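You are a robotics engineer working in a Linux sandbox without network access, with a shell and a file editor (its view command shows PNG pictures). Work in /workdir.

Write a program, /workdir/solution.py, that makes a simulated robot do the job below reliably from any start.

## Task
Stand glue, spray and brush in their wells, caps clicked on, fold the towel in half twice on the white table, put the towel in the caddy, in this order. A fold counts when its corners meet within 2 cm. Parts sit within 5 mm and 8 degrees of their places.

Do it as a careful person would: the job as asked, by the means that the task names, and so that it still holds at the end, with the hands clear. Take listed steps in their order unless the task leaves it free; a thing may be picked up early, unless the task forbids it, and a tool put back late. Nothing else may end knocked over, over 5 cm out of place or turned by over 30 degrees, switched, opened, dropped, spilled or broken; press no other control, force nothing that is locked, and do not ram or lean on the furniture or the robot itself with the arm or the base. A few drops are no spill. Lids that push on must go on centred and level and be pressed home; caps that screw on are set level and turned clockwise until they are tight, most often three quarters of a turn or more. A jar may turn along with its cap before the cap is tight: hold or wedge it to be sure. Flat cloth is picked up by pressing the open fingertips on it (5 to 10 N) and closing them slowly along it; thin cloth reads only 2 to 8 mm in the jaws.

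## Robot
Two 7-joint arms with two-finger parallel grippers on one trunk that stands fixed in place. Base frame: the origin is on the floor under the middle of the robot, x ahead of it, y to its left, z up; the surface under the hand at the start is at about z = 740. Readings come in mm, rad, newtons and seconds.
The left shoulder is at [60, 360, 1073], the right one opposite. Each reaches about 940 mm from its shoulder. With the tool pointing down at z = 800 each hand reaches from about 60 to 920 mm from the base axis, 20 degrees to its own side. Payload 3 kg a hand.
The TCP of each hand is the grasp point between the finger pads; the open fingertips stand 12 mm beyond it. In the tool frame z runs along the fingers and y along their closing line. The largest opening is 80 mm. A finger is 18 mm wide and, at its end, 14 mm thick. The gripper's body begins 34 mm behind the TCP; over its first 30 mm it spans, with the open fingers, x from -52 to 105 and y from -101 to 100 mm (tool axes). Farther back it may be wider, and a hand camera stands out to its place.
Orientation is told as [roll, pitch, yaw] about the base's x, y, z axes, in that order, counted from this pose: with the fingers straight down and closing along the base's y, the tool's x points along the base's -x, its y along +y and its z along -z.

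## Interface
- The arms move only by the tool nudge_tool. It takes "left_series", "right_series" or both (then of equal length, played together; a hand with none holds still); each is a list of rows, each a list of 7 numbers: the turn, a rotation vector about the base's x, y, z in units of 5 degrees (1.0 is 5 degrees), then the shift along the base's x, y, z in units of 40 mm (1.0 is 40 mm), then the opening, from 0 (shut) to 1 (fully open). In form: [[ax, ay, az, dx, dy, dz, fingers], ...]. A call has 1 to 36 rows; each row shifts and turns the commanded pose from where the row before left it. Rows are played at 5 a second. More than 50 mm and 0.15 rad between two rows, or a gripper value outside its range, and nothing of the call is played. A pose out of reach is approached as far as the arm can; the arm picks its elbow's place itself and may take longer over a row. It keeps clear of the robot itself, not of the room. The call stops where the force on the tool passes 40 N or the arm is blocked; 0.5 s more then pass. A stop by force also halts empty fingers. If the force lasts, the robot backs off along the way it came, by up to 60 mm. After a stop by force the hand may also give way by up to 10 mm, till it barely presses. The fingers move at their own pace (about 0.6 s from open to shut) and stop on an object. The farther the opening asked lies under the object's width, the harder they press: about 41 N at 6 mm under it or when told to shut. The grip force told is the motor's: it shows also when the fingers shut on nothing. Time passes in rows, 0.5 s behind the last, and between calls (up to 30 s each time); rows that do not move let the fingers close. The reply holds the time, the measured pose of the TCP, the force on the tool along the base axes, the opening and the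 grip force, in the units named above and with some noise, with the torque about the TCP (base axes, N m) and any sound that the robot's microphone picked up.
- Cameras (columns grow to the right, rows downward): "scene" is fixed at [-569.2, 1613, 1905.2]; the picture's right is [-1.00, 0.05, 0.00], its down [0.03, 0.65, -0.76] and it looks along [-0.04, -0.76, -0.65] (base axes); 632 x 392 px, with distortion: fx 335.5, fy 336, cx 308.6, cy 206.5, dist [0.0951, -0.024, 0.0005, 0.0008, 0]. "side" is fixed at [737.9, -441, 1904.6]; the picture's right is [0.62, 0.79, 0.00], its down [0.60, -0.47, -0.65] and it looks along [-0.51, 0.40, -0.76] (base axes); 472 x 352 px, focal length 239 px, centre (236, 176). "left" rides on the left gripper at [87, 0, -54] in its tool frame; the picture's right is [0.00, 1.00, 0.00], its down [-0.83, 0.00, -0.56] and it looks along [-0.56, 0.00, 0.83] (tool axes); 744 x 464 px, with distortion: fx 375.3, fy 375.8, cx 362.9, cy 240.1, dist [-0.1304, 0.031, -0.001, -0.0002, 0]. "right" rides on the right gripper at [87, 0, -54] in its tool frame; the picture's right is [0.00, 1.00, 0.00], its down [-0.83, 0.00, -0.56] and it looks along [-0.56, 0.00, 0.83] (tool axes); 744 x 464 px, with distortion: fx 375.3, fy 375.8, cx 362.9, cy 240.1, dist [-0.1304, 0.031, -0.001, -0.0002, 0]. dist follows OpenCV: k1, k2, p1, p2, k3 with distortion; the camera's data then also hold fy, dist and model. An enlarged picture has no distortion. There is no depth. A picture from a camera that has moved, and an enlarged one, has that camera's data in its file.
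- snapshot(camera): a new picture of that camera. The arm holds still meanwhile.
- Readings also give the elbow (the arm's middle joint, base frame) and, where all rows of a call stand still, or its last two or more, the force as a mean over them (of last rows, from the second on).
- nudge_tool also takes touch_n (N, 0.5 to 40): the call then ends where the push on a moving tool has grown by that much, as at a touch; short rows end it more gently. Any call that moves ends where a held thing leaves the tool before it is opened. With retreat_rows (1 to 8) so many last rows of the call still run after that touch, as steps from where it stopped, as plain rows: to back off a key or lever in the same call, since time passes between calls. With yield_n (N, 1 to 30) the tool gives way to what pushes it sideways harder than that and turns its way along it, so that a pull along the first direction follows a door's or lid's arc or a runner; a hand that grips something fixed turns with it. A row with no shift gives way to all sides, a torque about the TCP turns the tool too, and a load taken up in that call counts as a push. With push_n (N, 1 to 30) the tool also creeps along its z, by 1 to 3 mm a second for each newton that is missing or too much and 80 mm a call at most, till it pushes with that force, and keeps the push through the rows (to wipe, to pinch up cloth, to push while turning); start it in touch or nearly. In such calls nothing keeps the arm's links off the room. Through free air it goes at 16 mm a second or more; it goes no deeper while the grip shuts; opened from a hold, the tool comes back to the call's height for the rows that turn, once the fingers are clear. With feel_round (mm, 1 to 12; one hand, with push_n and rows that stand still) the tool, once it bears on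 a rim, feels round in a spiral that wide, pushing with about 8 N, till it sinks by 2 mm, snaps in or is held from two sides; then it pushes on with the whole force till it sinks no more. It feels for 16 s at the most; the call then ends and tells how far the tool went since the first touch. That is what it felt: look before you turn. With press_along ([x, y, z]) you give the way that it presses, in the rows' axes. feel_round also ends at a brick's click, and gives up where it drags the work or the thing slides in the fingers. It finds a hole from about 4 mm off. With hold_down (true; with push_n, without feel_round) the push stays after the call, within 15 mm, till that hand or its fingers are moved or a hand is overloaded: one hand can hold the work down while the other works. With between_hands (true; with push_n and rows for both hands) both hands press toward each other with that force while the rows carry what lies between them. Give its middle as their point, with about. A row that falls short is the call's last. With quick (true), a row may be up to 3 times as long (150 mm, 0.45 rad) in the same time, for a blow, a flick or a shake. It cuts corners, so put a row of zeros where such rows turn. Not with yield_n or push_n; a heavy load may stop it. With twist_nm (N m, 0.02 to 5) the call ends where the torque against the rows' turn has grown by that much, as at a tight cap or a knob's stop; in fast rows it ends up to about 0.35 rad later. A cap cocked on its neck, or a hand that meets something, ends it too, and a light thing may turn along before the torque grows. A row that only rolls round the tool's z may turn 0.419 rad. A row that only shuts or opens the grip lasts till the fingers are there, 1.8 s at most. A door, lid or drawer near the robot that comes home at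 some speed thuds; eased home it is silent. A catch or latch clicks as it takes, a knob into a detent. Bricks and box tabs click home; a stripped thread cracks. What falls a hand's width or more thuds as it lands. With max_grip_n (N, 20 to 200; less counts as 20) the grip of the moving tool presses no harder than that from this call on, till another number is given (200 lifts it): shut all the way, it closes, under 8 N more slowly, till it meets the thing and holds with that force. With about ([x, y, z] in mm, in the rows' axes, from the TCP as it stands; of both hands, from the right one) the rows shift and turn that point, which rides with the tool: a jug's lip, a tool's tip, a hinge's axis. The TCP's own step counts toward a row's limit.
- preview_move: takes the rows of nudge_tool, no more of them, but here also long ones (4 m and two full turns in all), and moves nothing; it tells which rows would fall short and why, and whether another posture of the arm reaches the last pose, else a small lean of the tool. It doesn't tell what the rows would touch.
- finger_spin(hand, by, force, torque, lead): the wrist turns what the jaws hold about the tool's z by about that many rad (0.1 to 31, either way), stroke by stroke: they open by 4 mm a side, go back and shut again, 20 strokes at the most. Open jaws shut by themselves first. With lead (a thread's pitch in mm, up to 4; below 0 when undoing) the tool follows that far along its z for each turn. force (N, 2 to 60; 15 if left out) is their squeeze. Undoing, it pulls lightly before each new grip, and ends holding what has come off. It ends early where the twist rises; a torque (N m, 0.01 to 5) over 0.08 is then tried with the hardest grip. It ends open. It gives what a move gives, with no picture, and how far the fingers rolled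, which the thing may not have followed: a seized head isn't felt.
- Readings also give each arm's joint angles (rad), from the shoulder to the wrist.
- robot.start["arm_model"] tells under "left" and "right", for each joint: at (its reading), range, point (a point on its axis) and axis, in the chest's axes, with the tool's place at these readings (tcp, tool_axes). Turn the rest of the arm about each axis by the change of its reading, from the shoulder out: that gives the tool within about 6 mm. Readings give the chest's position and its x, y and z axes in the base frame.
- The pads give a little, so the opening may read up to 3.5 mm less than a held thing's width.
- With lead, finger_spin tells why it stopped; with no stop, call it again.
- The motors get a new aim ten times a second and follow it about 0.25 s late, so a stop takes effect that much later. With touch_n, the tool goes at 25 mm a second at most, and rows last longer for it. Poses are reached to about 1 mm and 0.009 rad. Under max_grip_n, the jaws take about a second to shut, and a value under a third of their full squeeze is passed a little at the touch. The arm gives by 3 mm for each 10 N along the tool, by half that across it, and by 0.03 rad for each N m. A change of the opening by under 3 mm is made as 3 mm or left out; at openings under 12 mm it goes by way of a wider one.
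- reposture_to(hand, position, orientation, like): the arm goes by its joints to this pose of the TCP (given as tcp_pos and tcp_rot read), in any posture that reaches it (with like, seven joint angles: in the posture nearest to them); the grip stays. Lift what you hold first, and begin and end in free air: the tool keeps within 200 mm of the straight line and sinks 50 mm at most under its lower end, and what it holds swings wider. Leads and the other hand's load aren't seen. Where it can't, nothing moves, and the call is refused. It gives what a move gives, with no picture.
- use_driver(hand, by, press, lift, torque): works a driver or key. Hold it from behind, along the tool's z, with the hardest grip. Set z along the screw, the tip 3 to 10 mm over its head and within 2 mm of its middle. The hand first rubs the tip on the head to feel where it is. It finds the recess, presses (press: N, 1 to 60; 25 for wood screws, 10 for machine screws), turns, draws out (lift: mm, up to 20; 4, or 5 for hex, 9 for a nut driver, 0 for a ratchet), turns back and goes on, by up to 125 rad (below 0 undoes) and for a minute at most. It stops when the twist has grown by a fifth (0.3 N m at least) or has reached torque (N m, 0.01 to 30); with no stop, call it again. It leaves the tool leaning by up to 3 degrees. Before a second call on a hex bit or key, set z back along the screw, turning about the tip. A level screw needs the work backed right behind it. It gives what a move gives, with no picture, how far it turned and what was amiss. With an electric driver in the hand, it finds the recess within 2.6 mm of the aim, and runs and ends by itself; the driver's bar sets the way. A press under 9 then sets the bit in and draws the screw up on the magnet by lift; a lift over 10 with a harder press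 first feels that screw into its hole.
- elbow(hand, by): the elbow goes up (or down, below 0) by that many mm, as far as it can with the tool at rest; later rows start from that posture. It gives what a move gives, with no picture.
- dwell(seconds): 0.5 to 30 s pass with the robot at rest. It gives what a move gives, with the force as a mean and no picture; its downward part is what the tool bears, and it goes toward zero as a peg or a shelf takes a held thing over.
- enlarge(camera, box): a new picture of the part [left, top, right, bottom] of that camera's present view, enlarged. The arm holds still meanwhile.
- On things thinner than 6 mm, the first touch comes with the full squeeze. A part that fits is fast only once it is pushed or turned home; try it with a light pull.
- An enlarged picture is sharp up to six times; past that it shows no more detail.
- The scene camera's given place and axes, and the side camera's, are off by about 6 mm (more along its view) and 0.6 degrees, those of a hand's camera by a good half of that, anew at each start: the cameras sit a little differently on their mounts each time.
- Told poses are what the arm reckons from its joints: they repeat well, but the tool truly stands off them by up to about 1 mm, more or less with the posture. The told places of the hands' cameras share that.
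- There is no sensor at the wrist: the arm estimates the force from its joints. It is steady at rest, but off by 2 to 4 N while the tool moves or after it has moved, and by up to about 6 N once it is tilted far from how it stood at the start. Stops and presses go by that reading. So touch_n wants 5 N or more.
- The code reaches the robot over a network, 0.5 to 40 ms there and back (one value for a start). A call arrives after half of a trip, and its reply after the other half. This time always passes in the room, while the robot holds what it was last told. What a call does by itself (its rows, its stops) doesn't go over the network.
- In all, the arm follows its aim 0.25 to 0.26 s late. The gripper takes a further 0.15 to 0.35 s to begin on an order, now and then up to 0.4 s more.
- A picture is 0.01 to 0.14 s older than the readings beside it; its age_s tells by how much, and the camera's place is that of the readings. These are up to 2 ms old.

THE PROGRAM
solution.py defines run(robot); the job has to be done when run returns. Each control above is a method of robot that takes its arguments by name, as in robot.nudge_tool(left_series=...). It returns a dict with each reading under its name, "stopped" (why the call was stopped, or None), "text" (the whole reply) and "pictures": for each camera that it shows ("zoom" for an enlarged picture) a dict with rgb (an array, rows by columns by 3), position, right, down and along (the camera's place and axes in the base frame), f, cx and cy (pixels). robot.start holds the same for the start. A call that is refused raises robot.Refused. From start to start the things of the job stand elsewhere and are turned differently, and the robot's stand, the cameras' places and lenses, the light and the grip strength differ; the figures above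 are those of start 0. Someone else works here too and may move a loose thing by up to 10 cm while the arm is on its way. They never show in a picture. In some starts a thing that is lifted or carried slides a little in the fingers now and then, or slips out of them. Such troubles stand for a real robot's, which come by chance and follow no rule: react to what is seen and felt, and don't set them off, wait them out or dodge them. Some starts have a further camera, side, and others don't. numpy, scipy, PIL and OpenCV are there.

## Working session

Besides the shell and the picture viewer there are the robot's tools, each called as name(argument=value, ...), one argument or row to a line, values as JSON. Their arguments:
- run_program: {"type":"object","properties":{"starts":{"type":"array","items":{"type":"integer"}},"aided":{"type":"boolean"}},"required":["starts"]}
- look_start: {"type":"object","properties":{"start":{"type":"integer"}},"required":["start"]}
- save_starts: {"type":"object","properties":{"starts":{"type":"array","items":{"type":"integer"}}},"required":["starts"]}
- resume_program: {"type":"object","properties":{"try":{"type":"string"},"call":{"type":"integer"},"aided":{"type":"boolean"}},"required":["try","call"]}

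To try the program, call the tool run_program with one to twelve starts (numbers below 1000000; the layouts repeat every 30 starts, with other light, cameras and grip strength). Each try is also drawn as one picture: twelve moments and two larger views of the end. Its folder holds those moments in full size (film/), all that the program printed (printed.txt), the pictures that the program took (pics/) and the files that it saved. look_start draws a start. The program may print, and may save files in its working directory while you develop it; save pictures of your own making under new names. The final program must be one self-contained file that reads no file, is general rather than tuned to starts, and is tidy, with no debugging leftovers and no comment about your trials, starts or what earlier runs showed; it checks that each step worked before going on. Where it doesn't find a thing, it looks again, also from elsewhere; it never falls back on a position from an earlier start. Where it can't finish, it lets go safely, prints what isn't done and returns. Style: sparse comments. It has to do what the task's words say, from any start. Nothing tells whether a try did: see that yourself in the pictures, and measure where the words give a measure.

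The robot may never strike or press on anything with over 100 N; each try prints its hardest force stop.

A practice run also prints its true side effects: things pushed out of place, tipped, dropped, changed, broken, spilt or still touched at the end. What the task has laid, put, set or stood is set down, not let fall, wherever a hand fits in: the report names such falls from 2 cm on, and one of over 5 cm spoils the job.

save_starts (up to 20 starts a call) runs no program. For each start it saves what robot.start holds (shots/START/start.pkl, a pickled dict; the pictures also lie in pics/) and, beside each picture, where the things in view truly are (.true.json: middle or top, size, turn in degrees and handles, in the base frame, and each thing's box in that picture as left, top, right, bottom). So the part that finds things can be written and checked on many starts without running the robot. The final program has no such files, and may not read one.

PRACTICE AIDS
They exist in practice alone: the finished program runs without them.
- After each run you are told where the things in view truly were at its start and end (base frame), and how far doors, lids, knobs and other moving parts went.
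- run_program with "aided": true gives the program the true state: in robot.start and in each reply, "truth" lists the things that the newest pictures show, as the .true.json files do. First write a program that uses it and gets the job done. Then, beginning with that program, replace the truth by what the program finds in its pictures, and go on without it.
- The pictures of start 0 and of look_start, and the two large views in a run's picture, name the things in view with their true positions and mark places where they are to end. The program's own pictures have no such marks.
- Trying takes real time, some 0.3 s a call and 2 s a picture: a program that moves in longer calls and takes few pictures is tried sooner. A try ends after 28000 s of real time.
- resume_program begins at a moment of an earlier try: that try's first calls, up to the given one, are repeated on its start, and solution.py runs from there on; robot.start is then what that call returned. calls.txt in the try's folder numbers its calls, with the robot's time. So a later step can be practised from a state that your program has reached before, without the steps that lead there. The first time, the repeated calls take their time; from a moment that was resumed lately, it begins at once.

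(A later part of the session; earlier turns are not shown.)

```bash
cd /workdir; cat dev/t22.py; for s in 66 67 68 69 70 71 72 74 75 77; do echo == $s; grep -E "^(HANG|TAKE (left|up)|REL PACK|STRIP)" runs/118_start$s/log.txt | cut -c1-150; done
```

```text
import re,glob,sys,ast
for d in sorted(sum((glob.glob('runs/%s_*'%r) for r in sys.argv[1:]),[])):
    L=open(d+'/log.txt').read().split('\n'); first=False
    for i,l in enumerate(L):
        if l.startswith('STRIP top'): first=True; st=l[17:]
        if l.startswith('ACT fold2') and first:
            first=False; seg=[]
            for m in L[i+1:i+30]:
                if m.startswith('TAKE up'): up=m; break
                if m.startswith('TAKE left'): lf=m
                g=re.search(r'\| L (\[.*?\]) r(\[.*?\]) F(\[.*?\]) w([\d.]+) g(\d+)',m)
                if g: seg.append((eval(g[1]),eval(g[2]),eval(g[3]),float(g[4]),int(g[5])))
            free=seg[0][2][2]; k=next(k for k,s in enumerate(seg) if s[3]<30)
            print(d[5:].replace('_start',':'),'up',re.findall(r'\[([\d.]+), [\d.]+\]',up)[-1],'xy',[round(v) for v in seg[k][0][:2]],'free',free,'press z %.1f F %.1f w %.1f'%(seg[k-1][0][2],seg[k-1][2][2]-free,seg[k-1][3]),'shut z %.1f F %.1f w %.1f g%d'%(seg[k][0][2],seg[k][2][2]-free,seg[k][3],seg[k][4]),seg[k][1],ast.literal_eval(lf[10:lf.index(']]')+2])[2:],ast.literal_eval(st)[0])
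== 66
HANG [2.4, 2.4]
STRIP top-bottom [[-5, 15, 10], [-1, 2, 2]]
HANG [2.4, 2.4]
STRIP top-bottom [[-1, 1, 4], [5, 5, 9]]
TAKE left [[9, 16, 10], [8, 16, 1], [5, 25, 6], [5, 24, 5]] [2.2, 3.8] [10, -2]
TAKE up [[2, 23, 11], [1, 24, 1], [9, 16, 8], [10, 14, 5]] [2.2, 3.8] [-1, -3]
TAKE left [[9, 10, 10], [9, 10, 1], [2, 19, 5], [2, 18, 5]] [2.2, 4.0] [10, -3]
TAKE up [[6, 15, 10], [6, 15, 1], [6, 13, 6], [6, 11, 5]] [2.2, 4.0] [-1, -2]
TAKE left [[11, 10, 10], [11, 9, 1], [1, 24, 5], [4, 21, 5]] [3.6, 4.8] [10, -2]
TAKE up [[8, 13, 10], [9, 13, 1], [0, 21, 5], [4, 18, 4]] [3.6, 4.8] [0, -2]
HANG [3.6, 4.4]
REL PACKET spread 40 / 41 [[30, 21, 6], [0, -6, 14], [0, 2, 4], [0, -2, 1]] [29.6, 29.6]
HANG [2.4, 2.4]
STRIP top-bottom [[4, 3, 8], [2, 5, 7]]
TAKE left [[9, 14, 8], [10, 14, 1], [3, 25, 9], [4, 25, 1]] [4.0, 3.8] [12, -2]
TAKE up [[6, 18, 8], [8, 18, 1], [5, 20, 9], [6, 20, 1]] [4.0, 3.8] [0, -2]
HANG [4.0, 4.0]
REL PACKET spread 10 / 11 [[6, 2, 3], [0, 1, 4], [-4, -1, 4], [0, -2, 11]] [29.8, 30.0]
== 67
HANG [2.7, 2.3]
STRIP top-bottom [[1, -3, 2], [0, -4, 2]]
TAKE left [[11, 14, 4], [10, 12, 2], [6, 25, 7], [6, 24, 5]] [4.3, 3.9] [10, 0]
TAKE up [[9, 16, 4], [8, 15, 2], [8, 22, 7], [8, 21, 5]] [4.3, 3.9] [-1, 1]
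HANG [3.9, 3.9]
REL PACKET spread 12 / 13 [[-4, 1, 6], [6, -1, 1], [4, 3, 2], [-6, -2, 6]] [30.0, 30.0]
== 68
HANG [2.4, 2.4]
STRIP top-bottom [[-1, 1, 2], [3, 5, 2]]
TAKE left [[7, 18, 3], [7, 17, 1], [4, 23, 6], [3, 23, 5]] [2.2, 4.4] [13, 0]
TAKE up [[6, 19, 3], [7, 18, 1], [4, 18, 6], [4, 17, 5]] [2.2, 4.4] [-1, -2]
TAKE left [[1, 29, 1], [6, 16, 1], [-7, 29, 3], [-4, 22, 8]] [3.1, 4.4] [12, -3]
TAKE up [[-6, 44, 1], [3, 19, 1], [-8, 28, 3], [-5, 21, 8]] [3.1, 4.4] [0, -2]
TAKE left [[7, 9, 1], [5, 15, 1], [3, 22, 9], [0, 24, 1]] [3.7, 4.4] [10, -4]
TAKE up [[6, 13, 1], [4, 19, 1], [5, 17, 9], [2, 19, 1]] [3.5, 4.4] [0, -1]
HANG [3.5, 4.4]
REL PACKET spread 27 / 27 [[11, 9, 2], [9, 2, 6], [-12, -5, 1], [-9, -2, 1]] [29.7, 30.6]
HANG [2.4, 2.4]
STRIP top-bottom [[1, -17, 4], [24, -15, 0]]
HANG [2.4, 2.4]
STRIP top-bottom [[0, 0, 7], [19, 16, 3]]
TAKE left [[8, 15, 4], [9, 14, 1], [0, 27, 11], [0, 27, 3]] [4.4, 4.4] [9, 0]
TAKE up [[7, 16, 4], [7, 16, 1], [2, 23, 10], [1, 23, 3]] [4.4, 4.4] [0, -1]
HANG [4.4, 4.4]
REL PACKET spread 22 / 23 [[4, 7, 1], [8, -15, 6], [-6, 0, 2], [-4, 0, 1]] [29.9, 30.4]
== 69
HANG [2.6, 2.6]
STRIP top-bottom [[-2, -3, 4], [2, -3, 2]]
TAKE left [[8, 17, 5], [8, 17, 4], [3, 23, 6], [2, 23, 1]] [2.9, 3.8] [11, -1]
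TAKE up [[3, 22, 5], [4, 21, 3], [4, 20, 6], [3, 20, 1]] [2.9, 3.8] [1, 0]
TAKE left [[5, 16, 5], [5, 16, 3], [-1, 28, 6], [-1, 25, 1]] [3.8, 4.6] [14, 0]
TAKE up [[1, 19, 5], [1, 19, 3], [-5, 27, 6], [-4, 24, 1]] [3.2, 4.6] [0, -1]
TAKE left [[3, 15, 5], [3, 15, 4], [4, 20, 6], [3, 19, 1]] [2.9, 3.5] [15, 0]
TAKE up [[0, 18, 6], [0, 18, 4], [3, 16, 5], [3, 16, 1]] [2.9, 3.5] [0, 0]
TAKE left [[9, 14, 5], [9, 14, 3], [6, 20, 7], [6, 18, 1]] [11.9, 4.1] [11, 0]
TAKE up [[8, 15, 6], [8, 15, 4], [6, 18, 6], [6, 16, 1]] [11.6, 4.1] [-1, 0]
TAKE left [[4, 17, 6], [4, 17, 4], [6, 19, 6], [5, 18, 1]] [11.6, 4.1] [12, -1]
TAKE up [[4, 18, 7], [4, 18, 4], [5, 19, 5], [5, 17, 1]] [9.0, 4.1] [1, -1]
HANG [3.5, 4.1]
REL PACKET spread 43 / 43 [[1, 2, 4], [-2, -2, 8], [-1, -4, 11], [35, 18, 9]] [29.6, 29.9]
HANG [2.6, 2.6]
STRIP top-bottom [[1, -3, 2], [3, -3, 5]]
TAKE left [[10, 17, 6], [12, 16, 2], [5, 23, 3], [6, 23, 1]] [2.9, 4.1] [15, 0]
TAKE up [[6, 21, 6], [8, 19, 2], [6, 19, 3], [7, 19, 1]] [2.9, 4.1] [1, 0]
TAKE left [[10, 11, 5], [11, 10, 2], [5, 19, 3], [6, 17, 1]] [2.9, 4.6] [14, 0]
TAKE up [[9, 14, 6], [11, 10, 2], [5, 18, 3], [6, 16, 1]] [2.6, 4.6] [1, 0]
TAKE left [[7, 15, 6], [8, 12, 2], [6, 17, 3], [5, 16, 1]] [11.6, 4.6] [12, 0]
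TAKE up [[7, 14, 6], [9, 11, 2], [6, 15, 3], [5, 15, 1]] [11.3, 4.6] [1, 0]
TAKE left [[5, 16, 6], [5, 15, 2], [5, 19, 3], [4, 17, 1]] [12.2, 4.1] [16, 1]
TAKE up [[5, 15, 6], [5, 15, 2], [5, 19, 4], [4, 17, 1]] [11.9, 4.1] [1, 0]
TAKE left [[4, 17, 5], [3, 18, 2], [6, 20, 3], [6, 19, 1]] [12.2, 4.1] [14, 0]
TAKE up [[3, 16, 6], [3, 17, 2], [7, 16, 3], [8, 14, 1]] [9.3, 4.1] [1, -1]
HANG [9.6, 4.1]
REL PACKET spread 105 / 105 [[20, 34, 2], [44, 40, 1], [-20, -34, 5], [-20, -42, 6]] [29.9, 29.9]
HANG [2.6, 2.9]
STRIP top-bottom [[0, -6, 0], [3, -3, 0]]
TAKE left [[8, 17, 3], [8, 17, 3], [2, 24, 5], [2, 24, 6]] [2.9, 3.8] [13, -1]
TAKE up [[5, 20, 3], [5, 20, 3], [4, 19, 5], [4, 19, 5]] [2.9, 3.8] [2, 0]
TAKE left [[10, 12, 2], [10, 11, 2], [3, 20, 6], [3, 22, 6]] [5.5, 4.3] [15, -1]
TAKE up [[8, 14, 3], [9, 13, 2], [4, 15, 6], [4, 17, 6]] [2.3, 4.6] [0, -1]
TAKE left [[11, 9, 4], [15, 2, 3], [9, 11, 6], [9, 11, 6]] [10.7, 4.3] [13, -1]
TAKE up [[4, 19, 4], [11, 8, 3], [12, 9, 6], [10, 20, 4]] [3.5, 4.3] [1, -1]
HANG [3.5, 4.1]
REL PACKET spread 26 / 26 [[-7, -8, 1], [7, 0, 4], [9, 12, 1], [-9, 0, 9]] [30.4, 30.2]
== 70
HANG [2.6, 2.6]
STRIP top-bottom [[2, -7, 5], [2, -5, 1]]
TAKE left [[-4, 19, 3], [3, 7, 3], [6, 19, 9], [7, 15, 1]] [5.5, 0.0] [10, 0]
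TAKE up [[-7, 20, 2], [4, 4, 4], [6, 18, 9], [7, 13, 1]] [2.2, 0.0] [-1, 1]
TAKE left [[10, 1, 4], [10, 1, 2], [9, 16, 9], [9, 15, 1]] [6.3, 4.1] [13, 2]
TAKE up [[12, 0, 4], [9, 3, 1], [10, 14, 8], [11, 13, 1]] [2.2, 4.1] [2, 2]
TAKE left [[7, 8, 3], [9, 3, 3], [4, 21, 8], [4, 22, 1]] [5.5, 4.4] [12, 2]
TAKE up [[9, 5, 3], [10, 1, 3], [8, 13, 8], [9, 14, 1]] [2.2, 4.4] [1, 2]
TAKE left [[4, 11, 3], [8, 7, 3], [0, 25, 6], [0, 26, 1]] [4.8, 4.1] [10, 1]
TAKE up [[-1, 16, 3], [2, 12, 3], [2, 21, 6], [2, 22, 1]] [3.0, 4.1] [0, 1]
TAKE left [[6, 12, 3], [7, 11, 3], [2, 28, 8], [2, 28, 2]] [5.9, 3.7] [12, 1]
TAKE up [[-5, 22, 3], [-4, 22, 3], [2, 26, 7], [2, 26, 1]] [4.8, 3.7] [-1, 1]
HANG [3.3, 3.7]
REL PACKET spread 13 / 13 [[-2, 2, 4], [-6, -2, 7], [2, 6, 6], [4, -2, 1]] [29.6, 30.3]
HANG [3.0, 2.6]
STRIP top-bottom [[-14, -11, 2], [1, -9, 5]]
HANG [2.6, 3.0]
STRIP top-bottom [[-1, 4, 2], [0, 6, 1]]
TAKE left [[7, 15, 3], [7, 15, 2], [4, 26, 8], [4, 26, 6]] [4.4, 3.3] [10, 1]
TAKE up [[5, 19, 3], [5, 17, 2], [5, 23, 10], [6, 23, 7]] [4.1, 3.3] [0, 2]
HANG [4.1, 3.7]
REL PACKET spread 8 / 10 [[-4, 1, 7], [4, 0, 8], [2, 0, 1], [-2, -4, 1]] [30.3, 29.6]
== 71
HANG [2.6, 2.6]
STRIP top-bottom [[-2, 3, 2], [5, 5, 2]]
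TAKE left [[8, 20, 3], [7, 21, 1], [5, 20, 3], [4, 20, 1]] [3.5, 4.2] [14, 1]
TAKE up [[3, 26, 3], [3, 26, 1], [5, 19, 3], [4, 19, 1]] [3.5, 4.2] [1, 1]
HANG [3.5, 4.2]
REL PACKET spread 17 / 17 [[6, 2, 1], [2, -1, 1], [-2, 1, 3], [-2, -12, 6]] [29.4, 30.4]
== 72
HANG [2.3, 2.3]
STRIP top-bottom [[0, 2, 8], [3, 1, 3]]
TAKE left [[8, 14, 9], [8, 14, 7], [4, 25, 7], [5, 25, 1]] [4.2, 3.8] [10, -1]
TAKE up [[6, 17, 9], [6, 17, 7], [6, 21, 8], [6, 21, 1]] [4.2, 3.8] [-1, -1]
HANG [4.2, 3.8]
REL PACKET spread 7 / 13 [[-2, 0, 11], [0, 0, 13], [5, 0, 1], [0, -2, 5]] [30.2, 30.2]
== 74
HANG [2.3, 2.3]
STRIP top-bottom [[-2, -5, 1], [1, -2, 3]]
TAKE left [[9, 17, 3], [10, 15, 1], [3, 23, 6], [2, 24, 4]] [4.3, 4.3] [12, -4]
TAKE up [[8, 17, 4], [9, 16, 1], [4, 19, 5], [3, 20, 4]] [4.3, 4.3] [-2, -3]
HANG [4.3, 4.4]
REL PACKET spread 13 / 13 [[-2, -5, 3], [-2, 0, 1], [8, 4, 1], [2, 0, 11]] [30.4, 30.4]
== 75
HANG [2.2, 2.6]
STRIP top-bottom [[2, -2, 2], [1, 1, 1]]
TAKE left [[9, 15, 5], [9, 13, 4], [6, 24, 3], [5, 25, 1]] [3.2, 4.5] [14, 0]
TAKE up [[5, 26, 5], [6, 23, 4], [9, 20, 3], [8, 21, 1]] [2.9, 4.5] [1, 1]
TAKE left [[9, 7, 5], [9, 10, 4], [3, 27, 3], [5, 21, 1]] [7.0, 3.8] [12, 0]
TAKE up [[6, 10, 5], [6, 13, 4], [-9, 40, 2], [-1, 25, 1]] [3.5, 3.8] [1, 0]
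HANG [3.5, 4.2]
REL PACKET spread 32 / 32 [[27, 6, 18], [-4, -1, 19], [-3, -2, 16], [3, 1, 16]] [30.4, 30.1]
HANG [2.2, 2.2]
STRIP top-bottom [[1, 1, 2], [4, 1, 8]]
TAKE left [[9, 15, 20], [6, 15, 9], [2, 24, 3], [3, 24, 1]] [2.9, 3.5] [13, -1]
TAKE up [[9, 13, 19], [7, 13, 9], [2, 23, 3], [3, 22, 1]] [2.9, 3.5] [0, 1]
TAKE left [[7, 14, 19], [6, 13, 9], [6, 21, 1], [6, 20, 1]] [2.6, 3.8] [12, -1]
TAKE up [[8, 14, 19], [7, 13, 9], [6, 19, 2], [5, 18, 1]] [2.9, 3.8] [2, 1]
TAKE left [[0, 22, 20], [5, 14, 9], [11, 13, 1], [12, 12, 1]] [7.7, 4.2] [12, 0]
TAKE up [[-5, 29, 17], [2, 20, 9], [11, 12, 2], [12, 11, 1]] [3.8, 4.2] [2, 2]
HANG [3.8, 4.2]
REL PACKET spread 22 / 23 [[14, 6, 20], [2, -1, 3], [-2, 1, 6], [-4, -8, 13]] [29.8, 30.1]
HANG [2.2, 2.6]
STRIP top-bottom [[-1, -7, 6], [2, -1, 2]]
TAKE left [[10, 14, 6], [10, 14, 4], [3, 28, 7], [2, 28, 2]] [3.5, 3.8] [15, 1]
TAKE up [[6, 20, 7], [8, 15, 4], [3, 29, 8], [2, 27, 2]] [2.9, 3.8] [2, 1]
HANG [2.2, 2.2]
STRIP top-bottom [[1, -17, -2], [17, -15, 1]]
== 77
HANG [2.3, 2.3]
STRIP top-bottom [[0, -3, 2], [-2, -4, 3]]
TAKE left [[9, 16, 4], [8, 16, 1], [3, 25, 3], [2, 24, 1]] [3.0, 4.2] [12, 0]
TAKE up [[8, 16, 4], [8, 15, 1], [2, 24, 3], [2, 24, 1]] [3.0, 4.2] [2, 0]
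TAKE left [[-4, 27, 6], [4, 10, 1], [7, 16, 3], [7, 16, 1]] [3.4, 4.2] [13, 0]
TAKE up [[-5, 29, 5], [3, 11, 1], [8, 14, 3], [8, 15, 1]] [3.4, 4.2] [0, 0]
TAKE left [[8, 12, 7], [7, 15, 1], [4, 28, 3], [3, 26, 1]] [5.3, 4.2] [12, -2]
TAKE up [[6, 14, 5], [6, 16, 1], [2, 41, 1], [2, 26, 5]] [3.4, 4.2] [-1, -1]
TAKE left [[4, 10, 6], [5, 10, 1], [2, 15, 6], [3, 14, 1]] [3.4, 4.6] [12, -1]
TAKE up [[4, 10, 5], [6, 9, 1], [2, 15, 5], [2, 14, 1]] [3.4, 4.6] [0, -1]
TAKE left [[3, 17, 6], [4, 17, 1], [3, 23, 5], [5, 22, 1]] [3.8, 4.9] [12, -1]
TAKE up [[3, 16, 5], [4, 16, 1], [2, 22, 5], [4, 21, 1]] [3.4, 4.9] [1, -1]
HANG [3.4, 4.6]
REL PACKET spread 30 / 31 [[10, 13, 8], [14, 2, 4], [-10, -2, 2], [-12, -8, 4]] [30.0, 29.6]
HANG [2.3, 2.7]
STRIP top-bottom [[-12, 15, 3], [2, 4, 1]]
TAKE left [[2, 31, 4], [4, 21, 6], [7, 23, 8], [7, 22, 6]] [3.0, 3.8] [10, -2]
TAKE up [[2, 33, 4], [4, 21, 6], [7, 21, 8], [7, 20, 6]] [2.7, 3.8] [-1, -1]
TAKE left [[5, 14, 6], [5, 14, 4], [2, 23, 6], [3, 21, 6]] [3.0, 4.6] [10, -1]
TAKE up [[5, 16, 6], [4, 16, 4], [6, 17, 8], [6, 15, 6]] [3.0, 4.6] [-1, -1]
TAKE left [[5, 14, 5], [5, 13, 3], [3, 21, 9], [4, 22, 7]] [11.4, 4.2] [10, -1]
TAKE up [[4, 15, 6], [4, 15, 4], [4, 20, 9], [4, 20, 6]] [10.6, 4.2] [-1, 0]
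```

```bash
cd /workdir; ls dev; nproc; free -g
```

```text
an107.py
an33.py
an33b.py
base0.py
cal0.py
cap.py
counter
crop.py
d2.py
dbg.py
e1.py
e10.py
e11.py
e12.py
e13.py
e14.py
e15.py
e16.py
e17.py
e18.py
e19.py
e2.py
e20.py
e21.py
e22.py
e23.py
e24.py
e25.py
e26.py
e27.py
e28.py
e29.py
e3.py
e30.py
e31.py
e32.py
e33.py
e34.py
e35.py
e36.py
e37.py
e38.py
e39.py
e4.py
e40.py
e40b.py
e41.py
e42.py
e43.py
e44.py
e45.py
e46.py
e47.py
e48.py
e49.py
e5.py
e50.py
e51.py
e52.py
e53.py
e54.py
e55.py
e56.py
e57.py
e58.py
e59.py
e6.py
e60.py
e7.py
e8.py
e9.py
ed.py
fit0.py
fit1.py
fit2.py
fit3.py
fl.sh
full.py
hf.py
last.sh
layout.py
layout2.py
lg.sh
lib.py
lint.py
mk.sh
mont.py
old
old_g_fold.py
rect.py
rl.sh
rs.py
sl.sh
sm.py
t1.py
t10.py
t11.py
t12.py
t13.py
t14.py
t15.py
t16.py
t17.py
t18.py
t19.py
t2.py
t20.py
t21.py
t22.py
t3.py
t4.py
t5.py
t6.py
t7.py
t8.py
t9.py
tips.py
tl.sh
tops.py
tops2.py
truth0.py
tw.py
tw2.py
xp.py
2
               total        used        free      shared  buff/cache   available
Mem:               3           0           3           0           0           3
Swap:              0           0           0
```

```bash
cd /workdir; grep -l "nip_axes\|turns" dev/e*.py; for k in 41 42 43 44 45 46 47 48 49 50 51 52 53 54 55 56; do echo "#### e$k"; head -c 1100 dev/e$k.py; echo; done | cut -c1-200
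```

```text
dev/e23.py
dev/e30.py
dev/e44.py
#### e41
exec(open('/workdir/dev/e40.py').read().split('def main')[0])
def zj(g, note, h='left'):
    z = g.call('enlarge', camera=h, box=[273, 250, 453, 460])['pictures']['zoom']['rgb']; cv2.imwrite('pic_%03d_%s.png' % (_N[0], note), np.clip(255 * (z[..., ::-1] / 200.) ** 0.6, 0, 255).astype(np.u
def main(robot):
    v = dict(il=14, ir=12, F=14); g, b = resumed(robot); f = Folder(b); c0 = tc(g); f.place = c0.mean(0) + (78, 0, 0)
    s = f.look(420); mid, across, span = f.midline(s, s.lengthwise(), 0)
    mid = mid + toward(across) * (v['ir'] - v['il']) / 2; span -= v['il'] + v['ir']; t = (-8, -20)
    press2(f, abreast(at(mid, PRESS + 3), across, span, t), 80, v['F'])
    for j in (55, 30, 14, 0):
        g.play([{h: (None, None, j) for h in HANDS} | {'rows': 4, 'slow': True}], max_grip_n=200); take(g, c0, 'jaw %d' % j); zj(g, 'j%d' % j)
    for z in (765, 800, 860, 935):
        g.play([abreast(at(mid, z), across, span, t)], speed=60); take(g, c0, 'z%d' % z); zj(g, 'z%d' % z)
    g.wait(10); take(g, c0, '10s')

#### e42
V = [dict(j1=18, j2=58), dict(j1=18, j2=58), dict(j1=0, j2=46), dict(j1=0, j2=46)]
def main(robot):
    v = dict(il=16, ir=12, F=11) | variant(V); g, b = resumed(robot); f = Folder(b); c0 = tc(g); f.place = c0.mean(0) + (78, 0, 0)
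    s = f.look(420); mid, across, span = f.midline(s, s.lengthwise(), 0)
    mid = mid + toward(across) * (v['ir'] - v['il']) / 2; span -= v['il'] + v['ir']; t = (-8, -20)
    free = press2(f, abreast(at(mid, PRESS + 3), across, span, t), 44, v['F'])
    g.play([{h: (None, None, v['j1']) for h in HANDS}], max_grip_n=40); take(g, c0, 'first'); zj(g, 'first')
    down = {h: (g.aim[h][0],) for h in HANDS}
    g.play([{h: (g.aim[h][0] + 3.5 * UP,) for h in HANDS}, {h: (g.aim[h][0] + 8 * UP, None, v['j2']) for h in HANDS} | {'rows': 4}]); take(g, c0, 'open'); zj(g, 'open')
    g.play([down], speed=25); settle(g, HANDS, free, v['F'])
    g.play([{h: (None, None, 0) for h in HANDS}], max_grip_n=40); take(g, c0, 'shut')
    g.play([{h: (g.aim[h][0] + 3 * UP, None, 0) for h in HANDS}, {**{h: () for h in HANDS}, "rows": 2}], max_grip_n=200); zj(g, 'bite')
    g.play(
#### e43
V = [dict(at='crease2'), dict(at='stack'), dict(at='centre'), dict(at='crease1')]
def top(f, note):
    s = f.look(330); rel(f.rig, note); return s
def main(robot):
    v = variant(V); g, b = resumed(robot); f = Folder(b); c0 = tc(g); f.place = c0.mean(0) + (78, -78, 0)
    s = top(f, 'before'); f.stand_by('right'); far, near = s.ends(vec(1, 0, 0))
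    p, out, L = dict(crease2=((far['left'] + far['right']) / 2, 0, 150), crease1=((far['right'] + near['right']) / 2, -90, 150), stack=(near['left'], 135, 205), centre=(far['right'], -45, 205))[v['at'
    inset = 15 if L < 200 else 24; h = 'left'
    yaw = out - 90 if out != 135 and out != -90 else out - 270 if out == 135 else 0
    if out == -45: yaw = 45
    side = 1 if wrap(yaw - out + 90) == 0 else -1
    pose = (at(p - inset * toward(out), PRESS + 5), tool(yaw)); mark(v['at'], [pose[0]])
    press2(f, {h: pose}, 52, 11)
    g.play([{h: (None, None, 0)}], max_grip_n=40); g.play([{h: (g.aim[h][0] + 3 * UP, None, 0)}, {h: (), "rows": 2}], max_grip_n=200); rel(g, 'nipped'); zj(g, 'nip')
    g.play([{h: (at(p - 40 * toward(out), 800),)}]
#### e44
V = [dict(slide=0, jaw=52, inset=15, dip=0, z=795), dict(slide=1, jaw=44, inset=12, dip=6, z=795)]
def top(f, note, h='left', p=None):
    g = f.rig; v = f.bench.overlook(h, p, 300, -90); s = find_sheet(v, 900); draw_sheet(g, v, s); rel(g, note); return s
def main(robot):
    v = variant(V); g, b = resumed(robot); f = Folder(b); c0 = tc(g); h = 'left'
    f.stand_by('right'); s = top(f, 'before', p=c0.mean(0) + (78, -78, 0)); far, near = s.ends(vec(1, 0, 0))
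    m, out = s.box.mean(0), heading(s.axis(vec(1, 0, 0)))
    if v['slide']:
        press2(f, {h: (at(m, PRESS + 7), tool(out - 90))}, 80, 8); z = g.aim[h][0][2]; rel(g, 'pressed')
        m2 = vec(430, -70, 0); g.play([{h: (at(m + (m2 - m) * k, z), tool(out - 90 + (90 - out) * k))} for k in (.25, .5, .75, 1)], speed=80, spin=0.1); rel(g, 'slid')
        g.move(h, at(m2, 830)); s = top(f, 'slid', p=m2); m, out = s.box.mean(0), heading(s.axis(vec(0, 1, 0)))
    R = 82 - v['inset']
    pose = (at(m + R * toward(out), PRESS + 4), nip_axes(toward(out), 1, 0, v['dip'])); mark('nip', [pose[0]])
    press2(f, {h: pose}, v['jaw'], 11)
 
#### e45
V = [dict(jaw=52, inset=24, z=800)]
def topv(f, note, h='left', p=None):
    g = f.rig; v = f.bench.overlook(h, p, 300, -120); s = find_sheet(v, 900); draw_sheet(g, v, s); rel(g, note); return s
def main(robot):
    v = variant(V); g, b = resumed(robot); f = Folder(b); c0 = tc(g); h = 'left'
    f.stand_by('right'); s = topv(f, 'before', p=c0.mean(0) + (78, -78, 0))
    m = s.box.mean(0); out = heading(s.axis(vec(1, 0, 0))) - 45
    press2(f, {h: (at(m, PRESS + 7), tool(out - 90))}, 80, 8); z = g.aim[h][0][2]
    m2 = vec(560, -230, 0); g.play([{h: (at(m + (m2 - m) * k, z), tool(out - 90 + (135 - out) * k))} for k in (.25, .5, .75, 1)], speed=120, spin=0.145); rel(g, 'slid')
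    g.move(h, at(m2, 830)); c = tc(g).mean(0); m = at(LAST['towel']['centre'], 0); out = heading(m - c); c = m + 112 * toward(out)
    R = norm(c - m) - v['inset']
    pose = (at(m + R * toward(out), PRESS + 5), tool(out - 270)); mark('nip', [pose[0]])
    press2(f, {h: pose}, v['jaw'], 11)
    g.play([{h: (None, None, 0)}], max_grip_n=40); g.play([{h: (g.aim[h][0] + 3 * UP, None, 0)}, {h: (), "rows": 2}], max_gr
#### e46
def main(robot):
    g = Rig(robot); b = Bench(g)
    g.travel('left', vec(430, 280, 1000), tool(-90), FULL, height=930); g.look('left')
    b.measure_table(); Stower(b).run(); log('STOWED at call', _N[0], g.read['time'])

#### e47
_carry = Stower.carry
DROP = {}
def carry(self, end):
    n = self.held.name; rng = DROP['rng']
    if n not in DROP:
        DROP[n] = rng.random() < DROP['p'].get(n, 0.7)
        if DROP[n]:
            a = self.pose(); f = rng.uniform(0.2, 1.0); h = self.hand
            b = sweep(h, a, end, 20)[int(f * 19)]
            _carry(self, (at(b[0], end[0][2]), b[1]))
            self.rig.play([{h: (self.rig.aim[h][0] + unit(at(end[0] - a[0], 0)) * 30, None, self.rig.width(h) + 10)}], speed=50)
            self.rig.wait(1); log('NOTE dropped', n, round(f, 2), 'call', _N[0]); raise Failed('dropped')
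    return _carry(self, end)
Stower.carry = carry
def main(robot):
    DROP.update(rng=np.random.default_rng(int(abs(robot.start['left_tcp_pos'][0]) * 10)), p={'glue': .4, 'spray': .4, 'brush': .5, 'glue cap': 1, 'spray cap': 1})
    g = Rig(robot); b = Bench(g)
    g.travel('left', vec(430, 280, 1000), tool(-90), FULL, height=930); g.look('left')
    b.measure_table(); Stower(b).run(); log('STOWED at call', _N[0], g.read['time'])

#### e48
def main(robot):
    g = Rig(robot); b = Bench(g)
    g.travel('left', vec(430, 280, 1000), tool(-90), FULL, height=930); g.look('left')
    b.measure_table(); Stower(b).run(); log('STOWED at call', _N[0], g.read['time'])
    f = Folder(b); s = f.spread(); log('FLAT at call', _N[0])
    if not f.first_fold(s): return
    s = f.look(420); log('STRIP at call', _N[0])

#### e49
def prof(g, note, c0, h='left', pic=True):
    c = tc(g); o = sorted(range(4), key=lambda k: (c0[k, 1] < c0[:, 1].mean(), c0[k, 0]))
    log('P', note, 'L near,far R near,far', [I([c[k, 0], c[k, 2] - 740]) for k in o], 'hand', I(g.pos('left')))
    if pic: z = g.call('snapshot', camera=h)['pictures'][h]['rgb']; cv2.imwrite('pic_%03d_%s.png' % (_N[0], note), z[60:, 100:640, ::-1])
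V = ['edge', 'drag']
def main(robot):
    v = variant(V)
    g, b = resumed(robot); f = Folder(b); c0 = tc(g); f.place = c0.mean(0); s = f.look()
    middle, across, span = f.midline(s, s.axis(vec(1, 0, 0)), 16)
    f.nip(abreast(at(middle, PRESS), across, span, (0, 0)), 44)
    g.play([abreast(at(middle, 930), across, span, (0, 0))], speed=110)
    y, E = f.lane(), b.near
    def P(x, z, roll): return {h: (p, turn((0, 1, 0), roll) @ axes) for h, (p, axes) in abreast(vec(x, y, z), 90, span, (0, 0)).items()}
    if v == 'edge':
        g.play([P(420, 930, 20), P(E - 10, 930, 45)], speed=150); prof(g, 'hang', c0)
        path = [(E - 10, 825, 45), (E + 50, 820, 45), (E + 110, 815, 45), (E + 150, 810, 40), (560
#### e50
def main(robot):
    g, b = resumed(robot); f = Folder(b); c0 = tc(g); f.place = c0.mean(0); s = f.look()
    if not f.first_fold(s): return
    s = f.look(420); log('STRIP at call', _N[0])
    if not f.second_fold(s): return
    s = f.look(350); log('PACKET at call', _N[0])

#### e51
def take(g, c0, note):
    c = tc(g); m = c0[:, 1].mean(); o = sorted(range(4), key=lambda k: (c0[k, 1] > m, -c0[k, 2]))
    log('TAKE', note, [I([c[k, 0] - c0[k, 0], (c[k, 1] - c0[k, 1]) * np.sign(m - c0[k, 1]), c[k, 2] - 740]) for k in o], [g.width(h) for h in HANDS], [round(g.force(h)[2]) for h in HANDS])
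def zj(g, note, h='left'):
    z = g.call('enlarge', camera=h, box=[273, 250, 453, 460])['pictures']['zoom']['rgb']; cv2.imwrite('pic_%03d_%s.png' % (_N[0], note), np.clip(255 * (z[..., ::-1] / 200.) ** 0.6, 0, 255).astype(np.u
V = [dict(G=20, jl=80, il=20, lift=14), dict(G=20, jl=62, il=20, lift=14)]
def main(robot):
    v = dict(il=16, ir=12, F=11, jl=44, jr=44, lift=8, G=40, to=0) | variant(V); g, b = resumed(robot); f = Folder(b); c0 = tc(g); f.place = c0.mean(0) + (78, 0, 0)
    s = f.look(420); middle, across, span = f.midline(s, s.lengthwise(), (v['il'], v['ir']))
    poses = abreast(at(middle, PRESS + 3), across, span, (-17, -17))
    legs = f.fold_legs(middle, across, span, (-17, -17), [(-17, -17), (-12, -20), (-8, -20)])
    f.go(f.approach(poses) + [{h: (p + 14 *
#### e52
def take(g, c0, note):
    c = tc(g); m = c0[:, 1].mean(); o = sorted(range(4), key=lambda k: (c0[k, 1] > m, -c0[k, 2]))
    log('TAKE', note, [I([c[k, 0] - c0[k, 0], (c[k, 1] - c0[k, 1]) * np.sign(m - c0[k, 1]), c[k, 2] - 740]) for k in o], [g.width(h) for h in HANDS], [round(g.force(h)[2]) for h in HANDS])
def zj(g, note, h='left'):
    z = g.call('enlarge', camera=h, box=[303, 290, 423, 440])['pictures']['zoom']['rgb']; cv2.imwrite('pic_%03d_%s.png' % (_N[0], note), np.clip(255 * (z[..., ::-1] / 200.) ** 0.6, 0, 255).astype(np.u
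def trial(f, v, name):
    g = f.rig; c0 = tc(g); f.place = c0.mean(0) + (78, 0, 0); log('TRIAL', name)
    s = f.look(420); middle, across, span = f.midline(s, s.lengthwise(), (v['il'], v['ir']))
    poses = abreast(at(middle, PRESS + 3), across, span, v['t'])
    f.go(f.approach(poses) + [{h: (p + 14 * UP, None, v['j' + h[0]]) for h, (p, _) in poses.items()} | {"speed": 100}])
    lag = {h: np.clip(g.aim[h][0] - g.pos(h), -2, 2) for h in poses}; free = {h: g.force(h)[2] for h in poses}; down = {}
    for h in HANDS[::-1]:
        g.play([{h: (poses
#### e53
def main(robot):
    g, b = resumed(robot); f = Folder(b); c0 = tc(g); f.place = c0.mean(0); X['film'] = 1
    b.loose = {}; b.done = set(ORDER)
    s = f.look(420)
    if s.area > .8:
        if not f.first_fold(s): return
        s = f.look(420); log('STRIP at call', _N[0])
    if not f.second_fold(s): return
    log('PACKET at call', _N[0])
    Carrier(f).run()

#### e54
def tent_fold(self, sheet, wide=80, narrow=40, rise=9, insets=(24, 16), lean=(-17, -17)):
    rig = self.rig
    middle, across, span = self.midline(sheet, sheet.lengthwise(), insets)
    poses = abreast(at(middle, PRESS + 3), across, span, lean)
    mark('fold2', [p for p, _ in poses.values()]); c = tc(rig)
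    marks = self.hover(poses, wide)
    for h in HANDS: self.bear(h, *marks[h], 9)
    rig.play([{h: (None, None, narrow) for h in HANDS} | {"rows": 6, "slow": True}, {h: () for h in HANDS} | {"rows": 2}])
    take(rig, c, 'tent')
    rig.play([abreast(at(middle, PRESS + 3 + rise), across, span, lean)], speed=40)
    take(rig, c, 'risen'); rig.call('snapshot', camera='left')
    rig.play([{h: (None, None, 0) for h in HANDS}], max_grip_n=20)
    take(rig, c, 'shut'); rig.call('snapshot', camera='left')
    rig.play([abreast(at(middle, 790), across, span, lean)], speed=60)
    take(rig, c, 'up')
    kept = self.fold(middle, across, span, lean)
    rel(rig, 'PACKET')
    return kept
def run(robot):
    g, b = resumed(robot); f = Folder(b); f.place = at(np.mean(tc(g), 0), 0) + (80, 0
#### e55
def run(robot):
    g, b = resumed(robot); f = Folder(b); c = tc(g); C = at(c.mean(0), 0); f.make_way('left')
    for yaw, tilt, z, ins in ((-45, -17, 768, 0), (-45, -28, 790, 15), (-45, 0, 800, 0), (0, -25, 785, 10), (-90, -25, 785, 10), (-45, -35, 800, -40)):
        g.travel('left', at(C + ins * toward(yaw), z), tool(yaw, tilt), FULL, height=830); g.look('left')
    print(c)

#### e56
def run(robot):
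    g, b = resumed(robot); f = Folder(b); f.place = at(np.mean(tc(g), 0), 0) + (80, 0, 0); rig = g; h = 'right'
    sheet = f.look(420)
    middle, across, span = f.midline(sheet, sheet.lengthwise(), (0, 0))
    one = lambda p, across=across: {h: abreast(p, across, 0, (0, 0))[h]}
    c = tc(rig)
    f.bear(h, *f.hover(one(at(middle, PRESS + 1)), 44)[h], 12)
    rig.grip(h, 0, max_grip_n=20); take(rig, c, 'shut')
    rig.play([one(at(middle, 775))], speed=60); take(rig, c, 'up')
    rig.play([one(at(middle, 830))], speed=60); take(rig, c, 'up2')
    rig.play([one(at(middle, 930))], speed=100); rel(rig, 'hang')
    rig.play([one(vec(480, -100, 930), a) for a in np.linspace(across, 90, 4)], speed=130, spin=0.11); rel(rig, 'hang')
    rig.travel('left', vec(480, 130, 880), tool(-90, -25), FULL); rig.look('left'); f.stand_by('left')
    rig.play([{h: leg[h]} for leg in f.lay(0, (0, 0), -100)], speed=130, spin=0.11); rel(rig, 'laid')
    f.let_go([h], 30, (10, 0, 0)); rel(rig, 'PACKET'); f.place = vec(480, -100, 0)
    f.look(420)
    print(''.join(l for l in open('log.txt'
```

```bash
cd /workdir; grep -v "^#" runs/118_start73/log.txt | grep -nE "===|plan|pre |TROUBLE|TRUE|NOTE|found glue cap" | cut -c1-220 | head -50; ls runs/118_start73 | head -80 | tr '\n' ' '
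```

```text
17:  found glue cap (array([332.3, 239.9, 757.4]), 0, 0)
22:===  glue
23:  plan direct left [-65.   0.   0.] [-65.   0.   0.]
24:  pre glue [-1.3 -0.1  0. ] 0.88
45:  found glue cap (array([332.3, 239.6, 757.4]), 0, 0)
50:===  spray
51:  plan indirect right [86.  0.  0.] [86.  0.  0.]
52:  pre spray [ 0.  -1.5  0. ] 0.48
67:  found glue cap (array([331.8, 240.2, 757.4]), 0, 0)
72:===  spray
73:  plan direct left [-29.   0.   0.] [-29.   0.   0.]
74:  pre spray [-0.1 -0.5  0. ] 0.76
93:  found glue cap (array([332. , 239.6, 757.4]), 0, 0)
98:===  brush
99:  plan direct left [-200.  -15.    0.] [70. 75. -0.]
100:  pre brush [0.6 1.2 0. ] 0.91
117:  found glue cap (array([332. , 239.4, 757.4]), 0, 0)
122:===  brush
123:NOTE right brush [512. 348. 845.]
124:   TRUE brush [507.0, 338.0, 796.0] tilt 10 yaw -21.0 | caddy [389.0, 223.0, 744.0] -21.0
125:   TRUE brush [504.0, 330.0, 795.0] tilt 0 yaw -21.0 | caddy [389.0, 223.0, 744.0] -21.0
134:  found glue cap (array([331.9, 239.6, 757.4]), 0, 0)
139:===  glue cap
140:NOTE straightened left 0 [ 0.1 -0.6 -0.   2.8 -0.   0.9 -1.2]
141:  plan direct right [116.   0.   0.] [116.   0.   0.]
142:  pre glue cap [-0.5 -0.2  0. ] 0.24
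144:TROUBLE the glue cap is no longer where it was seen
145:   TRUE glue cap [331.0, 240.0, 757.0] tilt 0 yaw -21.0 | caddy [389.0, 223.0, 744.0] -21.0
154:  found glue cap (array([331.5, 239.4, 757.4]), 0, 0)
159:===  glue cap
160:  plan direct right [116.   0.   0.] [116.   0.   0.]
161:  pre glue cap [0.2 0.2 0. ] 0.16
163:TROUBLE the glue cap is no longer where it was seen
164:   TRUE glue cap [331.0, 240.0, 757.0] tilt 0 yaw -21.0 | caddy [389.0, 223.0, 744.0] -21.0
176:  found glue cap (array([331.1, 239.5, 757.4]), 0, 0)
181:===  spray cap
182:  plan direct left [-43.   0.   0.] [-43.   0.   0.]
183:  pre spray cap [-0.3  0.1  0. ] 0.89
201:  found glue cap (array([331.8, 238.8, 757.4]), 0, 0)
202:===  glue cap
203:  plan direct right [116.   0.   0.] [116.   0.   0.]
204:  pre glue cap [-0.3  0.7  0. ] 0.32
206:TROUBLE the glue cap is no longer where it was seen
207:   TRUE glue cap [331.0, 240.0, 757.0] tilt 0 yaw -21.0 | caddy [389.0, 223.0, 744.0] -21.0
219:  found glue cap (array([331.1, 240.1, 757.4]), 0, 0)
220:===  glue cap
221:  plan direct right [116.   0.   0.] [116.   0.   0.]
222:  pre glue cap [ 0.2 -0.4  0. ] 0.34
224:TROUBLE the glue cap is no longer where it was seen
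225:   TRUE glue cap [331.0, 240.0, 757.0] tilt 0 yaw -21.0 | caddy [389.0, 223.0, 744.0] -21.0
calls.txt dbg_024_pre.jpg dbg_030_held.jpg dbg_035_hover.jpg dbg_080_pre.jpg dbg_086_held.jpg dbg_105_pre.jpg dbg_111_held.jpg dbg_116_hover.jpg dbg_136_pre.jpg dbg_142_held.jpg dbg_148_hover.jpg dbg_188_pre.jpg dbg_205_pre.jpg dbg_233_pre.jpg dbg_239_held.jpg dbg_244_hover.jpg dbg_266_pre.jpg dbg_295_pre.jpg dbg_312_pre.jpg dbg_329_pre.jpg dbg_358_pre.jpg dbg_375_pre.jpg dbg_392_pre.jpg dbg_421_pre.jpg film film.png log.txt pics printed.txt solution.py 
```

```bash
cd /workdir; grep -v "^#" runs/118_start76/log.txt | grep -nE "===|plan|pre |TROUBLE|TRUE|NOTE|found glue " | grep -v "found glue cap" | cut -c1-250 | head -60; cat dev/dbg.py
```

```text
9:  found glue (array([534.5, 140.3, 785.8]), 0, 0)
22:===  glue
23:  plan direct left [-45.   0.   0.] [-60.   0.   0.]
24:  pre glue [-0.8  1.4  0. ] 0.86
27:TROUBLE the left hand was stopped on its way: stopped in row 6 (left hand): the held thing left the tool; the commanded pose is now the measured one
28:   TRUE glue [529.0, 89.0, 757.0] tilt 90 yaw 23.0 | caddy [461.0, 104.0, 744.0] -14.0
38:  found glue (array([527.4,  89.1, 757.4]), 90, -67)
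51:===  glue
53:  found glue (array([527.7,  88.2, 757.4]), 90, -67)
54:NOTE draw out glue
64:  found glue (array([527.2,  87.8, 757.4]), 90, -67)
76:===  glue
78:  found glue (array([527.8,  88.5, 757.4]), 90, -67)
79:NOTE draw out glue
89:  found glue (array([505.4,  89.1, 757.4]), 90, -67)
102:===  glue
104:  found glue (array([506.3,  90.2, 757.4]), 90, -67)
105:NOTE draw out glue
112:  found glue (array([484.1,  88.4, 757.4]), 90, -67)
125:===  glue
127:  found glue (array([485.1,  88.6, 757.4]), 90, -67)
128:NOTE draw out glue
138:  found glue (array([463.9,  85.7, 757.4]), 90, -67)
150:===  glue
152:  found glue (array([465.3,  86.4, 757.4]), 90, -67)
153:NOTE draw out glue
160:  found glue (array([444.2,  82.8, 757.4]), 90, -67)
173:===  glue
175:  found glue (array([445.2,  83.3, 757.4]), 90, -67)
176:NOTE draw out glue
183:  found glue (array([460.4,  75.5, 757.4]), 90, -67)
196:===  glue
198:  found glue (array([460.3,  76. , 757.4]), 90, -67)
199:NOTE draw out glue
209:  found glue (array([449.4,  93.7, 757.4]), 90, -67)
221:===  glue
223:  found glue (array([451. ,  94.5, 757.4]), 90, -67)
224:NOTE draw out glue
231:  found glue (array([453.6,  86. , 757.4]), 90, -67)
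244:===  glue
246:  found glue (array([454.3,  85.6, 757.4]), 90, -67)
247:NOTE draw out glue
254:  found glue (array([456.7,  77.3, 757.4]), 90, -67)

import time as _time, pickle as _pickle
def log(*a):
    with open('log.txt', 'a') as f: print(*a, file=f)
_call = Rig.call
_N = [0]
LAST = {}
def _dbg_call(self, name, **args):
    t = _time.time()
    L = _call(self, name, **args)
    _N[0] += 1
    if L.get('truth'):
        LAST.update({t_['name'] + ('T' if 'top' in t_ else ''): t_ for t_ in L['truth']})
    s = '#%d %s w%.1f' % (_N[0], name, _time.time() - t)
    if 'time' in L:
        s += ' t%.1f' % L['time']
        for h in HANDS:
            if h + '_series' in args or args.get('hand') == h or name == 'dwell':
                s += ' | %s %s r%s F%s w%.1f g%.0f' % (h[0].upper(), L[h + '_tcp_pos'], np.round(np.degrees(L[h + '_tcp_rot'])).astype(int).tolist(), L[h + '_wrist_force'], L[h + '_gripper_width'], L[h + '_grip_force'])
                if abs(L[h + '_joint angles'][2]) > 0.9: s += ' J%s E%d' % (np.round(L[h + '_joint angles'][:3], 1).tolist(), L[h + '_elbow'][1])
        known = ('stops so far', 'time', 'left_', 'right_', 'chest', 'left joints allow', 'right joints allow')
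        extra = [l for l in L['text'].split('\n') if not l.startswith(known)]
        if 'out of reach' in L['text']: s += ' elbows %s %s joints %s %s' % (L['left_elbow'], L['right_elbow'], L['left_joint angles'], L['right_joint angles'])
        if extra: s += ' !! ' + ' / '.join(extra)
    elif name == 'preview_move':
        s += ' ' + L['text']
    else:
        s += ' ' + str(args)
    log(s)
    return L
Rig.call = _dbg_call
def corners(rig, cam='scene', fresh=True):
    if fresh: rig.call('snapshot', camera=cam)
    t = LAST.get('towel')
    if t is None: return None
    log('   own', [[int(v) for v in c] for c in t['own_corners']], 'open', t.get('lies_open'), 'top', t.get('top_z'), {k: v for k, v in t.items() if k not in ('own_corners', 'lies_open', 'top_z', 'name', 'corners', 'centre')})
    return np.array(t['own_corners'])
TN = {'glue': 'glue stick', 'spray': 'bed spray', 'brush': 'nozzle brush'}
def tr(g, name, fresh=True):
    if 'truth' not in g.robot.start: return
    if fresh: g.call('snapshot', camera='side' if 'side' in g.robot.start['pictures'] else 'scene')
    t = LAST.get(TN.get(name, name)); c = LAST.get('caddyT')
    if t and c: log('   TRUE', name, t['centre'], 'tilt', t.get('tilt'), 'yaw', t.get('yaw'), '| caddy', c['top'], c['yaw'])
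def show(v, things, caddy, tag):
    k = 2; im = cv2.resize(v.rgb, None, fx=k, fy=k, interpolation=cv2.INTER_CUBIC)
    for t in things:
        if t is None: continue
        pts, _ = t.contour(v)
        for p in v.project(t.place(pts)): cv2.circle(im, (int((p[0] + .5) * k), int((p[1] + .5) * k)), 1, (255, 255, 0), -1)
    if caddy:
        for p in v.project(caddy.points(v)): cv2.circle(im, (int((p[0] + .5) * k), int((p[1] + .5) * k)), 1, (0, 255, 0), -1)
    cv2.imwrite('dbg_%03d_%s.jpg' % (_N[0], tag), im[..., ::-1])
def cmp(g, thing, well=False):
    if 'truth' not in g.robot.start: return
    g.call('snapshot', camera='scene'); t = LAST.get(TN.get(thing.name, thing.name))
    if t: log('   ERR', thing.name, (thing.place((0, 0, (thing.height + thing.parts[0][1][:, 2].min()) / 2)) - t['centre']).round(1), 'lean', round(thing.lean(), 1), 'true', t.get('tilt'), t.get('up', ''))
```

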